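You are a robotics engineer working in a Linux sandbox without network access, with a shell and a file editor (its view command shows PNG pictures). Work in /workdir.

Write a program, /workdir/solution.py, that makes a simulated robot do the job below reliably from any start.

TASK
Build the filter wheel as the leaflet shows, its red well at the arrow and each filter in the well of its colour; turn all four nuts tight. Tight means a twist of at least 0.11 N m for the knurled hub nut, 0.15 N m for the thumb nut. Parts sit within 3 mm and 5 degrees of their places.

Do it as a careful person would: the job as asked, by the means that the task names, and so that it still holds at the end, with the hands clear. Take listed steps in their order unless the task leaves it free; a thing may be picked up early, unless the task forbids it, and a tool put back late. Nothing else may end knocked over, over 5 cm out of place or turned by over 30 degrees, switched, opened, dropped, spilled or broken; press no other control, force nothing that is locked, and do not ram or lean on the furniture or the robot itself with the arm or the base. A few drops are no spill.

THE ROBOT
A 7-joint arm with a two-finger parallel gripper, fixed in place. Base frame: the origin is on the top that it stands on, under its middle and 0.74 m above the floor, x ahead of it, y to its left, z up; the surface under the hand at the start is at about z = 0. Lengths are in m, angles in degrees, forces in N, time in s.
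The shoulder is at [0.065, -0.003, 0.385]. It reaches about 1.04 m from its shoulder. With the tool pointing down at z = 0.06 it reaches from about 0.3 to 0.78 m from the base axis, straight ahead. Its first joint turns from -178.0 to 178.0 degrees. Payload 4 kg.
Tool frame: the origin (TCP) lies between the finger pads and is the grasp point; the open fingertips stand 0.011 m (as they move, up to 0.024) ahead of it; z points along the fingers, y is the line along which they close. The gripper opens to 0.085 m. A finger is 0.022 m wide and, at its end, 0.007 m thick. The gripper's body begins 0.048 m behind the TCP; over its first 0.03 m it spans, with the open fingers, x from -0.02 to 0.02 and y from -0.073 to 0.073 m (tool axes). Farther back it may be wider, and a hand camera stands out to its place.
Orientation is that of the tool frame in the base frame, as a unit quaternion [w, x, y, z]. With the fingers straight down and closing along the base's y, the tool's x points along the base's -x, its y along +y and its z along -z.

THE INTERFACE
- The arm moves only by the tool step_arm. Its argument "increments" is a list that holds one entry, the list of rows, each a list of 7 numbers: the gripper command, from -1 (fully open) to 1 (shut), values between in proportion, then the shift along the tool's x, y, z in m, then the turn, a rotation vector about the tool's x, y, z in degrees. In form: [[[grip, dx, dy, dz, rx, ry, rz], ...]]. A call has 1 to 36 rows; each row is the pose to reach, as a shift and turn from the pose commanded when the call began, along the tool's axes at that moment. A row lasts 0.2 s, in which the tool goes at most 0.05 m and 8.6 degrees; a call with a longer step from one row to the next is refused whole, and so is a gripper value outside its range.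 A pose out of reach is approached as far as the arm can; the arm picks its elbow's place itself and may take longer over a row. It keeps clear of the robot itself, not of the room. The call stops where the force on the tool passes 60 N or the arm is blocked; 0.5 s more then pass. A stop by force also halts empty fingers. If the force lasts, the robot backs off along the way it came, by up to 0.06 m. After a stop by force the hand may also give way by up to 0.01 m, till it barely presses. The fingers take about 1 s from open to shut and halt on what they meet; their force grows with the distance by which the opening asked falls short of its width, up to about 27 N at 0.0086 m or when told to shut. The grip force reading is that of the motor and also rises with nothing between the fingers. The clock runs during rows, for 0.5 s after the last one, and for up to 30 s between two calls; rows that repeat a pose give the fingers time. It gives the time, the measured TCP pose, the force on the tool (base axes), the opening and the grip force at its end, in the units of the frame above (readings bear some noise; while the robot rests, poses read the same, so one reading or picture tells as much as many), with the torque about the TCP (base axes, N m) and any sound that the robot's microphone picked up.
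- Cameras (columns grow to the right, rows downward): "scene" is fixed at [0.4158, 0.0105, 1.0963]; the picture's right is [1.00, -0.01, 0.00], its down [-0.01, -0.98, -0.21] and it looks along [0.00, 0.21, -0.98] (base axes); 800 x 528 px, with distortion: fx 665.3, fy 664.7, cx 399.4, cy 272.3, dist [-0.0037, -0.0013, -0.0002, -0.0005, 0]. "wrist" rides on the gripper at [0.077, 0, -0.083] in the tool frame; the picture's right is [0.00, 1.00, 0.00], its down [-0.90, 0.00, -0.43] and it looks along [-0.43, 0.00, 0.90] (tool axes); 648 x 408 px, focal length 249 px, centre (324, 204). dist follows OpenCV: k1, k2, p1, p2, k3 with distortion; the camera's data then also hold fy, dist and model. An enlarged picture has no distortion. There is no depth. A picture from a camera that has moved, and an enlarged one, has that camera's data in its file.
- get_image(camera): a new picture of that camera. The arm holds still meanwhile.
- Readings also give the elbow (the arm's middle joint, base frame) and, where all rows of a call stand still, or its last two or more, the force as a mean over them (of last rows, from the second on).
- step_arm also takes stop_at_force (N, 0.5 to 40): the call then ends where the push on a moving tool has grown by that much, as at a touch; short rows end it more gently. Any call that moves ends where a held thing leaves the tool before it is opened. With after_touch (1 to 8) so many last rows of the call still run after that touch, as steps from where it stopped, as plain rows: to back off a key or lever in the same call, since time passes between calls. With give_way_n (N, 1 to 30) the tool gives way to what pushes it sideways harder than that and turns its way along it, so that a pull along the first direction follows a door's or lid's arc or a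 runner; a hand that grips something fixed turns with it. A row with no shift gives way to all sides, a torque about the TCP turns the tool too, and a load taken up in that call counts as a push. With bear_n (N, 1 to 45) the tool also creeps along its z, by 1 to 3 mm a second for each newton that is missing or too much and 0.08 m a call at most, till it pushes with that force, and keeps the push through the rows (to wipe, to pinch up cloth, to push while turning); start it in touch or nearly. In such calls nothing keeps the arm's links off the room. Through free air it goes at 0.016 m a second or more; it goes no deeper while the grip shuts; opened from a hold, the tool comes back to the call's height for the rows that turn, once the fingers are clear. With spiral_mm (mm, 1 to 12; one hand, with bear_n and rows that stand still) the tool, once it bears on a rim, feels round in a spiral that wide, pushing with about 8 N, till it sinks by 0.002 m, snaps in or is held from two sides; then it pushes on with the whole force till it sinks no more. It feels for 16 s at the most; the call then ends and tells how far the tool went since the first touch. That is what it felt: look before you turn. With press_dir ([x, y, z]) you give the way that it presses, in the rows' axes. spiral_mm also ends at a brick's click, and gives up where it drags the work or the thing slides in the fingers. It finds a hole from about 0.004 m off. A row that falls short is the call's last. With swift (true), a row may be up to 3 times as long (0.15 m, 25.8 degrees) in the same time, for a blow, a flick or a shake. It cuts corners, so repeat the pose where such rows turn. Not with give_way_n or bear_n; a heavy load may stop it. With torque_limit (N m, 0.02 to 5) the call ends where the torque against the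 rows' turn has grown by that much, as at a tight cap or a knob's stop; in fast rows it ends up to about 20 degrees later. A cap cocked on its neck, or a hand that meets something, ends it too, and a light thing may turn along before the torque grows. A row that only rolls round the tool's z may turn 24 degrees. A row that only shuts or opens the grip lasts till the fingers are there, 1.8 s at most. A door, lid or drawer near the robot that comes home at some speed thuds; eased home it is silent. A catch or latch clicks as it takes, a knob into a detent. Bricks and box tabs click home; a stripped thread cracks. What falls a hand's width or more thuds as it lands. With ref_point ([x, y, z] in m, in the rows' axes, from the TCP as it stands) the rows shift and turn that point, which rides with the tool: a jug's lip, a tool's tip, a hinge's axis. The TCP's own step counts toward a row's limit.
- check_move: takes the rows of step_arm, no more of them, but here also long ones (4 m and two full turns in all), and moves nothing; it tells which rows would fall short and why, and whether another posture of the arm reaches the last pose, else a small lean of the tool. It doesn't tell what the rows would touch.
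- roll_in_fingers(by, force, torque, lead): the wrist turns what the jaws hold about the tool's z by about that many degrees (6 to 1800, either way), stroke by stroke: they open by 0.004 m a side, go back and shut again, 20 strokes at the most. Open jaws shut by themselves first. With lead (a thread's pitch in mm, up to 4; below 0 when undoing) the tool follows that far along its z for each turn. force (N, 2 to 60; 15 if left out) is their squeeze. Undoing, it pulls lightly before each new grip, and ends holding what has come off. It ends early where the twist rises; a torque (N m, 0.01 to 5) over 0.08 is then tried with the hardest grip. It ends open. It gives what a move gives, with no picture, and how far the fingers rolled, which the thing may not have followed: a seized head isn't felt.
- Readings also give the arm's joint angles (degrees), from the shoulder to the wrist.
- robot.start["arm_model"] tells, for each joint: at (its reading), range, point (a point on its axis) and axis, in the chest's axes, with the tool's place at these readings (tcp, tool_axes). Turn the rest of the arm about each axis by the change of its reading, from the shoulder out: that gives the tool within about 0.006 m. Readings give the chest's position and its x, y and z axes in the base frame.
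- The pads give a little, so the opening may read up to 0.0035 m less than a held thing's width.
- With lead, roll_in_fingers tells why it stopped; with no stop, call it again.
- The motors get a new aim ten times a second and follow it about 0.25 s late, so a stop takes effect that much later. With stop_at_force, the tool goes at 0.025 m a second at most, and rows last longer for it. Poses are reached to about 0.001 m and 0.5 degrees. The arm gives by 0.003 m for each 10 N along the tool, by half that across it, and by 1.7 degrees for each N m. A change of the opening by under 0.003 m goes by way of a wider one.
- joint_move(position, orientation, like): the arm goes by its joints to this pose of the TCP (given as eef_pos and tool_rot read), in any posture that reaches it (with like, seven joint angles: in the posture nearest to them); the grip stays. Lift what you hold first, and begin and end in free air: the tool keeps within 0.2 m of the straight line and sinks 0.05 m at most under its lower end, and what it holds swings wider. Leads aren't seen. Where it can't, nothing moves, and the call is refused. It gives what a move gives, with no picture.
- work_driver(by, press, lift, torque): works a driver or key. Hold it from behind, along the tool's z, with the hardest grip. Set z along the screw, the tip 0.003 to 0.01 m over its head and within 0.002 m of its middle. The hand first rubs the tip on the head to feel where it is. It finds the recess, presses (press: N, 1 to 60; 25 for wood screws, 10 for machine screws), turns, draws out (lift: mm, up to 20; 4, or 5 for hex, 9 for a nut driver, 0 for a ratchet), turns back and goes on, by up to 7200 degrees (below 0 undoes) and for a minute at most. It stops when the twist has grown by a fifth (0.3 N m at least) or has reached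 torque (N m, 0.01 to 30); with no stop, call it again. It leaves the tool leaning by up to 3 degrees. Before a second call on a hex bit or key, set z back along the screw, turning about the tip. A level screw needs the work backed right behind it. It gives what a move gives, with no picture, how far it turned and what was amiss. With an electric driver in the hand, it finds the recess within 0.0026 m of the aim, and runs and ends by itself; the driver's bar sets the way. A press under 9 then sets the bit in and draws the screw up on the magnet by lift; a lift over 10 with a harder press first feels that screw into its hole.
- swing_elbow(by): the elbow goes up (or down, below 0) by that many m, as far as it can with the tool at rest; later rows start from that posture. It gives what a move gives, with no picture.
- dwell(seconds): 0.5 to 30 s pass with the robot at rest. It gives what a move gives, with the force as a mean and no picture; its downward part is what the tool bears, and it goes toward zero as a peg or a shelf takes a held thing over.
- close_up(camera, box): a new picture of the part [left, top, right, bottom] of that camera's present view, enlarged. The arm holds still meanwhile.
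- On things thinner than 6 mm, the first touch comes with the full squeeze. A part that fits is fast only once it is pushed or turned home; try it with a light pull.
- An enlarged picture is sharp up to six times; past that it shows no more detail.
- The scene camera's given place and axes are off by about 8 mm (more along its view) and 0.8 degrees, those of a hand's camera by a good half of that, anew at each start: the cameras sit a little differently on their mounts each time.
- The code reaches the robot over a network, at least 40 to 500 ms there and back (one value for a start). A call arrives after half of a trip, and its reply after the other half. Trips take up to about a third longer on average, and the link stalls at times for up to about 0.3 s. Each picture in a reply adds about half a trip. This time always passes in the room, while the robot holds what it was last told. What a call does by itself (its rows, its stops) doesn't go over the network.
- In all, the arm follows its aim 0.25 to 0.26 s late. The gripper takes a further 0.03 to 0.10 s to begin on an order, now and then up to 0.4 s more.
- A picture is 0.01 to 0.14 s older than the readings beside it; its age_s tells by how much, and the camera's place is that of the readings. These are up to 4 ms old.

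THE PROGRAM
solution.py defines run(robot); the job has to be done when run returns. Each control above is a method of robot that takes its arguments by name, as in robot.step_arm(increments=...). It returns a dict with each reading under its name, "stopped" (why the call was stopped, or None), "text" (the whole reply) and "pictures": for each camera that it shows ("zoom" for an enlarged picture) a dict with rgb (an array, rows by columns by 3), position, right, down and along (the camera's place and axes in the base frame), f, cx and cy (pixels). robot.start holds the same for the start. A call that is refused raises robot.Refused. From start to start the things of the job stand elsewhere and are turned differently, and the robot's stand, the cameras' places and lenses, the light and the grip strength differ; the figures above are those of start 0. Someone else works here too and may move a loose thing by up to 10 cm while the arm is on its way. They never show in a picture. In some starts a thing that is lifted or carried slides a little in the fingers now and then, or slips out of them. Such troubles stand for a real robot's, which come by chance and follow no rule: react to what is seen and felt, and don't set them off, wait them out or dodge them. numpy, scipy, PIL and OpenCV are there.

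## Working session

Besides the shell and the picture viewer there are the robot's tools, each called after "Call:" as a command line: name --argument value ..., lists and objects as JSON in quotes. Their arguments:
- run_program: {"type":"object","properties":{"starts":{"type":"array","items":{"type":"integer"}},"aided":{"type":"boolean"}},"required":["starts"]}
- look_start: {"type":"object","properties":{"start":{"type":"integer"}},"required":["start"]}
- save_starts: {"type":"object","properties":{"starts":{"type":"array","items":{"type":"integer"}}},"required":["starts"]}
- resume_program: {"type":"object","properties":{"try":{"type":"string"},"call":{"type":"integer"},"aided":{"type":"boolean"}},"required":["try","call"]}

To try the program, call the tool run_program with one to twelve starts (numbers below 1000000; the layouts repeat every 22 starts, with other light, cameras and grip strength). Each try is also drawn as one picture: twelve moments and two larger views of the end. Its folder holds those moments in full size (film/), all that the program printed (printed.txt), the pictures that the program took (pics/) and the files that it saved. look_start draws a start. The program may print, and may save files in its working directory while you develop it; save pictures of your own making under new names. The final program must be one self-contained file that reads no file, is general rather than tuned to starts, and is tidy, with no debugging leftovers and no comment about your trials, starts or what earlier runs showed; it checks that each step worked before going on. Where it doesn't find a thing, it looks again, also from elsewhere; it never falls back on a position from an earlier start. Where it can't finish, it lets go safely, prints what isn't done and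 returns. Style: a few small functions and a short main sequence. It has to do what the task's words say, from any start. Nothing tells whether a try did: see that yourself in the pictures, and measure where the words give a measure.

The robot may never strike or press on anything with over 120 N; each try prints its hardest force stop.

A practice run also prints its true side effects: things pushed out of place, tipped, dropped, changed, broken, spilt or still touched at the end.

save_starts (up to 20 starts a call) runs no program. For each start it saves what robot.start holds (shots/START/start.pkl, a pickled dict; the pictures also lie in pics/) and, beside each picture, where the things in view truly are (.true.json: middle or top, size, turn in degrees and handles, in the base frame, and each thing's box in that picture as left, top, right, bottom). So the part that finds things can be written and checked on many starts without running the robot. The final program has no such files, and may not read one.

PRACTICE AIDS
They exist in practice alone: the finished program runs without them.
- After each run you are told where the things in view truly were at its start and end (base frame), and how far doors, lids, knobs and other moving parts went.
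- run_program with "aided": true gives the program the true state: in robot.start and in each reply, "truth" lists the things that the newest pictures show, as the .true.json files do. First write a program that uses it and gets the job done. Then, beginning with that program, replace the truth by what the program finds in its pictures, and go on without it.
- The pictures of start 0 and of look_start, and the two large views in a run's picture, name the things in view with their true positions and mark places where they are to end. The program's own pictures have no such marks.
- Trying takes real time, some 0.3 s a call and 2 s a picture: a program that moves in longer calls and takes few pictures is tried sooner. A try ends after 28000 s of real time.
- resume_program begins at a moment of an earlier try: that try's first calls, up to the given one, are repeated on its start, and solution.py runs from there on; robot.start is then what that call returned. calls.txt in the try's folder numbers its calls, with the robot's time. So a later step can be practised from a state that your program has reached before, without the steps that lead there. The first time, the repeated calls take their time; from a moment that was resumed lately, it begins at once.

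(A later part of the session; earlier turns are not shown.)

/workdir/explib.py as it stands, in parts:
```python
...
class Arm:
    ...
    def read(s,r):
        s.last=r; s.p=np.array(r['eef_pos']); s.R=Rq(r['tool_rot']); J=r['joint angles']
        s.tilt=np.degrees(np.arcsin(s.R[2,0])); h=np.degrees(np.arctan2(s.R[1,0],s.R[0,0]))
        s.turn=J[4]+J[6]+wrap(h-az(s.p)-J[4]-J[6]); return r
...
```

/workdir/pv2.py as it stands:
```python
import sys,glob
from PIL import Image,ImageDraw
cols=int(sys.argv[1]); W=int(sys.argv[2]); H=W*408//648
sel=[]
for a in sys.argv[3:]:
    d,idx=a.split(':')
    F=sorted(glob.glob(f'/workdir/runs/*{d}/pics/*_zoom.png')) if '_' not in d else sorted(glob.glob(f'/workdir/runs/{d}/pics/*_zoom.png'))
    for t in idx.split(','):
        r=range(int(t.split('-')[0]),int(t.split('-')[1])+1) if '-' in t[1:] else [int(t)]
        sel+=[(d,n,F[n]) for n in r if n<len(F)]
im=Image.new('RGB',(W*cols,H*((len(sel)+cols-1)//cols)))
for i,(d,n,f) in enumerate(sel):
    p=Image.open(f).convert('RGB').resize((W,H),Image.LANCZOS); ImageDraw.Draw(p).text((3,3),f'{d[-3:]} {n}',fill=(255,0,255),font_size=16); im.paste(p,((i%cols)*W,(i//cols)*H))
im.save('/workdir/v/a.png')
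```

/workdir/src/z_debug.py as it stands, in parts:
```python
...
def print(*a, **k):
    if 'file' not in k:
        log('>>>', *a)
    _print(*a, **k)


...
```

```bash
cd /workdir && for d in runs/016* runs/019* runs/020* runs/021*; do echo -n "$d: "; grep "  wheel " $d/log.txt | awk '{printf "%s ", $3}'; tail -1 $d/printed.txt | cut -c1-40; done; cat t2.py | head -50; cat dev.py | head -30; python3 - <<'E'
import json,glob
f=sorted(glob.glob('/workdir/shots/*/pics/*scene*.true.json'))[0]
print(f); print(open(f).read()[:1500])
E
```

```text
runs/016_start102: 0.5 1.75 1.75 2.0 1.75 1.75 0.0 1.75 0.25 0.0 Stopped at the thumb nut: it is nowhere 
runs/016_start103: -0.25 0.75 0.75 1.0 0.5 1.0 1.0 1.0 The filter wheel is built.
runs/016_start104: -0.25 0.5 0.0 0.25 0.25 0.5 -0.5 -0.5 The filter wheel is built.
runs/016_start105: 0.0 0.75 1.25 2.0 1.75 2.5 4.0 -0.25 -0.25 Stopped at the thumb nut: it is nowhere 
runs/016_start106: -0.25 0.0 0.0 0.75 2.0 2.0 2.25 0.25 0.25 The filter wheel is built.
runs/016_start107: 0.0 1.75 3.0 4.5 3.75 3.5 3.5 -0.75 0.0 Stopped at the thumb nut: the nut did no
runs/016_start108: 0.25 0.25 0.0 0.75 0.75 1.25 2.25 2.25 0.25 0.25 Stopped at the thumb nut: it failed agai
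runs/016_start109: 0.25 -1.0 -0.5 -0.25 -0.25 -0.25 -0.75 -1.0 -0.75 Stopped at the thumb nut: it failed agai
runs/016_start111: 0.0 0.25 1.75 2.5 3.5 3.75 3.25 0.5 0.25 The filter wheel is built.
runs/016_start112: 0.75 Stopped at the bush: it is nowhere to be
runs/016_start113: 0.0 -0.25 -0.75 -1.0 -1.5 -1.25 -1.25 -1.25 The filter wheel is built.
runs/016_start114: 0.25 0.5 0.5 1.5 1.5 2.5 2.25 2.5 -0.25 -0.5 Stopped at the thumb nut: it failed agai
runs/019_start100: 0.0 The filter wheel is built.
runs/019_start104: 0.0 The filter wheel is built.
runs/020_start100: 0.0 The filter wheel is built.
runs/020_start104: 0.25 The filter wheel is built.
runs/021_start220: -0.25 0.0 -0.25 -0.25 0.0 0.25 0.5 -3.25 Stopped at the hub nut: the nut did not 
runs/021_start221: 0.25 0.75 1.25 1.75 2.0 4.25 4.75 -0.5 -0.5 The filter wheel is built.
runs/021_start222: 0.25 1.0 0.25 2.25 3.0 3.0 3.5 0.25 0.25 The filter wheel is built.
runs/021_start223: 0.25 2.0 2.5 6.75 6.25 Stopped at the white cell: it failed aga
runs/021_start224: 0.25 0.25 0.25 0.75 1.5 2.5 2.5 0.25 0.5 The filter wheel is built.
runs/021_start225: 0.0 0.25 0.25 -0.25 0.25 1.25 1.0 1.0 The filter wheel is built.
runs/021_start226: -0.25 -3.5 Stopped at the green cell: it is nowhere
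runs/021_start227: -0.25 -1.5 0.5 2.5 2.5 1.75 1.75 -1.0 -1.0 The filter wheel is built.
runs/021_start228: -10.25 Stopped at the bush: it is nowhere to be
runs/021_start229: 9.75 Stopped at the bush: it is nowhere to be
runs/021_start230: 0.25 0.75 0.75 1.25 0.75 0.75 1.75 -0.25 -0.25 The filter wheel is built.
runs/021_start231: 9.25 Stopped at the bush: it failed again and
exec(open('rp.py').read())
log=lambda *a:None
cases=[('017_start211',20,'thumb nut',None,(0.625,0.234)),('017_start204',94,'thumb nut',None,(0.615,0.133)),('017_start206',41,'thumb nut',None,(0.591,0.272)),('017_start209',100,'thumb nut',None,(0.623,-0.321)),
('017_start200',19,'spacer',None,(0.296,-0.159)),('017_start204',82,'spacer',None,(0.459,0.397)),('017_start205',29,'spacer',None,(0.126,0.511)),('017_start202',21,'hub nut',None,(0.341,0.121)),
('017_start207',49,'spacer',None,(0.376,0.367)),('017_start209',85,'spacer',None,(0.48,0.309)),('017_start201',19,'cell','white',(0.525,-0.013)),('017_start208',33,'cell','white',(0.633,-0.039)),('017_start204',24,'bush',None,(0.446,0.507)),('017_start202',72,'bush',None,(0.553,0.15))]
for run,i,kind,col,xy in cases:
    P=load(run); p=P(i); m=np.r_[xy,0]
    s=Thing(kind,m,col,0,90)
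    sp=likely_spots(p,m,0.16,colours_of(s),[t for t in distinct(find_parts(p,m,0.16)) if t.score>0.65 and t.kind!=kind]); t0=time.time()
    d=apart(sp,m); k=int(np.argmin(d))
    r=resting_pose(p,Thing(kind,sp[k],col,0,90),0.013)
    print(run,i,kind,'n',len(sp),'rank',k,'d',round(d[k]*1e3,1),'->',round(apart(r.pose,m)*1e3,1),r.lean,round(r.score,2),round(time.time()-t0,2))
import pickle,glob,time,sys,os
exec(''.join(open(f).read() for f in sorted(glob.glob('/workdir/src/[ab]_*.py'))))
np.set_printoptions(precision=4,suppress=True,linewidth=200)
def Rq(q): return Rotation.from_quat([q[1],q[2],q[3],q[0]]).as_matrix()
def pic(s,m=np.zeros(6)):
    if s['tag'] in('tile','scene2'): return Picture(s,s['position'])
    return Picture(s,np.array(s['eef'])+Rq(s['rot'])@[0.0769,0,-0.083],m)
NAME={'bronze bush':'bush','filter wheel':'wheel','filter cell':'cell','clamp disc':'disc','knurled hub nut':'hub nut','spacer sleeve':'spacer','wheel cover':'cover','thumb nut':'thumb nut','wheel base':'base','leaflet':'leaflet','magnifying glass':'leaflet'}
def truths(S):
    out=[]
    for t in S[0]['all']:
        c=np.array(t['centre']); k=NAME[t['name']]
        if k=='cover': c=c+turned([0,-0.009,0],t['yaw'])
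        if k=='base': c=c+turned([0,-0.0016,0],t['yaw'])
        if not any(k==o[0] and apart(c,o[1])<0.005 for o in out): out.append((k,np.array([c[0],c[1],t['yaw']])))
    return out
RUNS=sorted(glob.glob('/workdir/runs/00[89]_*/shots.pkl'))
/workdir/shots/0/pics/000_scene.true.json
{"time_s": 0.0, "things": [{"name": "wheel base", "centre": [0.351, 0.292, 0.035], "size": [0.19, 0.187, 0.069], "yaw": 0.0, "tilt": 0, "foot_top_z": [0.0, 0.069], "box": [297, 190, 414, 302]}, {"name": "bronze bush", "centre": [0.396, 0.098, 0.006], "size": [0.022, 0.021, 0.012], "yaw": 77.0, "tilt": 0, "foot_top_z": [0.0, 0.012], "box": [375, 356, 389, 370]}, {"name": "filter wheel", "centre": [0.125, 0.329, 0.009], "size": [0.128, 0.128, 0.018], "yaw": 4.0, "tilt": 0, "foot_top_z": [0.0, 0.018], "box": [184, 187, 262, 261]}, {"name": "filter cell", "centre": [0.489, 0.107, 0.008], "size": [0.028, 0.028, 0.015], "yaw": 105.0, "tilt": 0, "foot_top_z": [0.0, 0.015], "box": [430, 349, 449, 367]}, {"name": "filter cell", "centre": [0.552, 0.216, 0.008], "size": [0.028, 0.028, 0.015], "yaw": -50.0, "tilt": 0, "foot_top_z": [0.0, 0.015], "box": [468, 283, 486, 301]}, {"name": "filter cell", "centre": [0.744, 0.238, 0.008], "size": [0.028, 0.028, 0.015], "yaw": 36.0, "tilt": 0, "foot_top_z": [0.0, 0.015], "box": [583, 271, 603, 290]}, {"name": "filter cell", "centre": [0.716, 0.291, 0.008], "size": [0.028, 0.028, 0.015], "yaw": -67.0, "tilt": 0, "foot_top_z": [0.0, 0.015], "box": [564, 240, 584, 258]}, {"name": "filter cell", "centre": [0.424, 0.148, 0.008], "size": [0.028, 0.028, 0.015], "yaw": 88.0, "tilt": 0, "foot_top_z": [0.0, 0.015], "box": [391, 323, 408, 341]}, {"name": "filter cell", "centre": [0.496, 0.182, 0.008], "size": [0.028, 0.028, 0.015], "yaw": 69.0, "tilt": 0, "
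```

```bash
cd /workdir && sed -n '/red cell\|DONE yellow/,$p' runs/016_start109/log.txt | sed -n 1,40p | cut -c1-170; grep -B7 ">>> thumb nut: it slid" runs/016_start114/log.txt | cut -c1-150 | grep "sight\|>>>\|picked" ;  grep -B7 ">>> white cell: it slid" runs/016_start1*/log.txt | cut -c1-150 | grep "sight\|>>>\|picked"
```

```text
[147/53] DONE yellow cell 249.5 real 499 cpu 61
[151/55]   sight cell [-0.366 -0.112  0.     0.   ] 0.837
[151/55] located cell red [-1.734 -0.777  0.   ] [600.84  183.848   0.   ] 0.7882
[154/56]   sight cell [ 0.017 -0.491  0.     0.   ] 0.9661
[156/56] picked [ 0.571 18.774  0.032  0.     0.   ] err [-0.14  -0.248 -0.206] width 0.0276
[157/57]   sight cell [-0.175 -0.556  0.     0.   ] 0.7938
[159/57]   HEARD heard: thud
[159/57]   STOP stopped in row 8: the held thing left the tool; the commanded pose is now the measured one 0.0001
[159/57] >>> red cell: a move ended short (stopped in row 8: the held thing left the tool; the commanded pose is now the measured one) 268.3 [0.532 0.219 0.152] 0.0001
[166/60] NOT THERE Thing(kind='cell', pose=array([ 0.533,  0.218, 32.079]), colour='red', score=0.788156411980006)
[170/62]   sight cell [-0.281 -0.169  0.     0.   ] 0.9159
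[170/62] located cell red [-0.625  1.251  0.   ] [599.56  185.391   0.   ] 0.7976
[173/63]   sight cell [0.537 0.023 0.    0.   ] 0.9881
[175/63] picked [ 0.571 18.963  0.032  0.     0.   ] err [ 0.24  -0.091 -0.206] width 0.0277
[176/64]   sight cell [ 0.052 -0.375  0.     0.   ] 0.872
[179/65]   base [ 0.19  -0.385 -0.015] [39.414 63.586]
[179/65]   wheel -0.5 0.9576
[181/66]   sight cell [-0.178 -0.572  0.     0.   ] 0.796
[182/66]   over [0.262 0.605] -0.0045
[184/66]   touch False -0.1991 [0.5, 0.6, 0.1]
[187/67]   sight cell [-0.394  0.128  0.     0.   ] 0.8086
[187/67] DONE red cell 306.3 real 598 cpu 74
[191/69]   sight cell [-0.289  0.196  0.     0.   ] 0.6746
[191/69] located cell white [ 0.018 -0.022  0.   ] [261.159 150.12    0.   ] 0.8428
[194/70]   sight cell [ 1.076 -3.802  0.     0.   ] 0.0513
[194/70] >>> white cell: it is no longer where it was seen 320.0 [0.261 0.15  0.048] 0.0385
[201/73] NOT THERE Thing(kind='cell', pose=array([0.261, 0.15 , 0.   ]), colour='white', score=0.8428002667843072)
[205/75]   sight cell [0.693 0.293 0.    0.   ] 0.7133
[205/75] located cell white [-0.405  0.367  0.   ] [320.564 178.72    0.   ] 0.7744
[208/76]   sight cell [ 0.078 -0.202  0.     0.   ] 0.6531
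[210/76] picked [  0.316  34.446   0.032 -10.      0.   ] err [ 0.036 -0.22   0.094] width 0.0277
[211/77]   sight cell [-0.201 -0.516  0.     0.   ] 0.5507
[214/78]   base [-0.047  0.181 -0.048] [53.845 49.155]
[214/78]   wheel -0.25 0.8595
[216/79]   sight cell [ 1.918 -0.54   0.     0.   ] 0.3669
[216/79] >>> white cell: it slid in the fingers 350.7 [0.412 0.218 0.12 ] 0.0273
[222/81] set down [  0.33   39.766   0.033 -30.005   0.   ] True [0.314 0.212 0.003]
[228/83]   sight cell [-0.233 -0.154  0.     0.   ] 0.6625
[228/83] located cell white [  0.103   0.19  -14.479] [314.124 211.361   0.   ] 0.8244
[231/84]   sight cell [ 0.251 -0.583  0.     0.   ] 0.5551
[542/174]   sight thumb nut [0.135 0.105 0.    0.   ] 0.7657
[545/175]   sight thumb nut [ 0.44  -0.099  0.     0.   ] 0.3909
[547/175] picked [ 0.6   26.869  0.028  0.     0.   ] err [0.28  0.427 0.433] width 0.0214
[548/176]   sight thumb nut [0.578 0.336 0.    0.   ] 0.3297
[553/178]   sight thumb nut [ 2.872 -0.374  0.     0.   ] 0.2898
[553/178] >>> thumb nut: it slid in the fingers 1303.6 [0.523 0.235 0.116] 0.0214
[646/207]   sight thumb nut [-0.05   0.023  0.     0.   ] 0.7675
[649/208]   sight thumb nut [ 2.287 -0.014  0.     0.   ] 0.4034
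[652/208] picked [ 0.601 26.809  0.028  0.     0.   ] err [ 0.184 -0.765  0.233] width 0.021
[653/209]   sight thumb nut [-0.856 -0.817  0.     0.   ] 0.3258
[658/211]   sight thumb nut [ 2.325 -0.459  0.     0.   ] 0.327
[658/211] >>> thumb nut: it slid in the fingers 1429.8 [0.526 0.234 0.116] 0.021
[681/220]   sight thumb nut [ 0.589 -0.263  0.     0.   ] 0.7731
[684/221]   sight thumb nut [ 2.174 -0.076  0.     0.   ] 0.4281
[686/221] picked [ 0.598 26.757  0.028  0.     0.   ] err [0.296 0.303 0.033] width 0.0208
[687/222]   sight thumb nut [ 2.744 -0.39   0.     0.   ] 0.3686
[692/224]   sight thumb nut [-0.46   0.518  0.     0.   ] 0.3332
[692/224] >>> thumb nut: it slid in the fingers 1467.3 [0.525 0.235 0.116] 0.0208
[719/234]   sight thumb nut [0.664 0.168 0.    0.   ] 0.7676
[722/235]   sight thumb nut [ 0.427 -0.383  0.     0.   ] 0.3966
[724/235] picked [  0.6    26.872   0.028 -30.      0.   ] err [ 0.712  0.46  -0.067] width 0.0227
[725/236]   sight thumb nut [-0.08   0.471  0.     0.   ] 0.3603
[730/238]   sight thumb nut [2.832 0.091 0.    0.   ] 0.3546
[730/238] >>> thumb nut: it slid in the fingers 1510.1 [0.525 0.235 0.114] 0.0227
runs/016_start108/log.txt-[138/53]   sight cell [-0.062 -0.339  0.     0.   ] 0.4827
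runs/016_start108/log.txt-[140/53] picked [ 0.635 44.9    0.032  0.     0.   ] err [-0.765  0.397 -0.709] width 0.0277
runs/016_start108/log.txt-[141/54]   sight cell [-0.568 -0.375  0.     0.   ] 0.3349
runs/016_start108/log.txt-[146/56]   sight cell [ 2.474 -0.639  0.     0.   ] 0.388
runs/016_start108/log.txt:[146/56] >>> white cell: it slid in the fingers 223.1 [0.41  0.268 0.119] 0.0277
runs/016_start109/log.txt-[208/76]   sight cell [ 0.078 -0.202  0.     0.   ] 0.6531
runs/016_start109/log.txt-[210/76] picked [  0.316  34.446   0.032 -10.      0.   ] err [ 0.036 -0.22   0.094] width 0.0277
runs/016_start109/log.txt-[211/77]   sight cell [-0.201 -0.516  0.     0.   ] 0.5507
runs/016_start109/log.txt-[216/79]   sight cell [ 1.918 -0.54   0.     0.   ] 0.3669
runs/016_start109/log.txt:[216/79] >>> white cell: it slid in the fingers 350.7 [0.412 0.218 0.12 ] 0.0273
runs/016_start114/log.txt-[137/53]   sight cell [ 0.061 -0.177  0.     0.   ] 0.6302
runs/016_start114/log.txt-[139/53] picked [ 0.601 24.315  0.032  0.     0.   ] err [-0.009 -0.378  0.144] width 0.0276
runs/016_start114/log.txt-[140/54]   sight cell [0.163 0.027 0.    0.   ] 0.5409
runs/016_start114/log.txt-[145/56]   sight cell [ 1.913 -0.303  0.     0.   ] 0.4199
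runs/016_start114/log.txt:[145/56] >>> white cell: it slid in the fingers 226.9 [0.413 0.268 0.121] 0.0273
```

```bash
cd /workdir && python3 pv2.py 3 600 016_start108:54 016_start109:77 016_start114:54 016_start108:56 016_start109:79 016_start114:56
```

```text
(no output)
```

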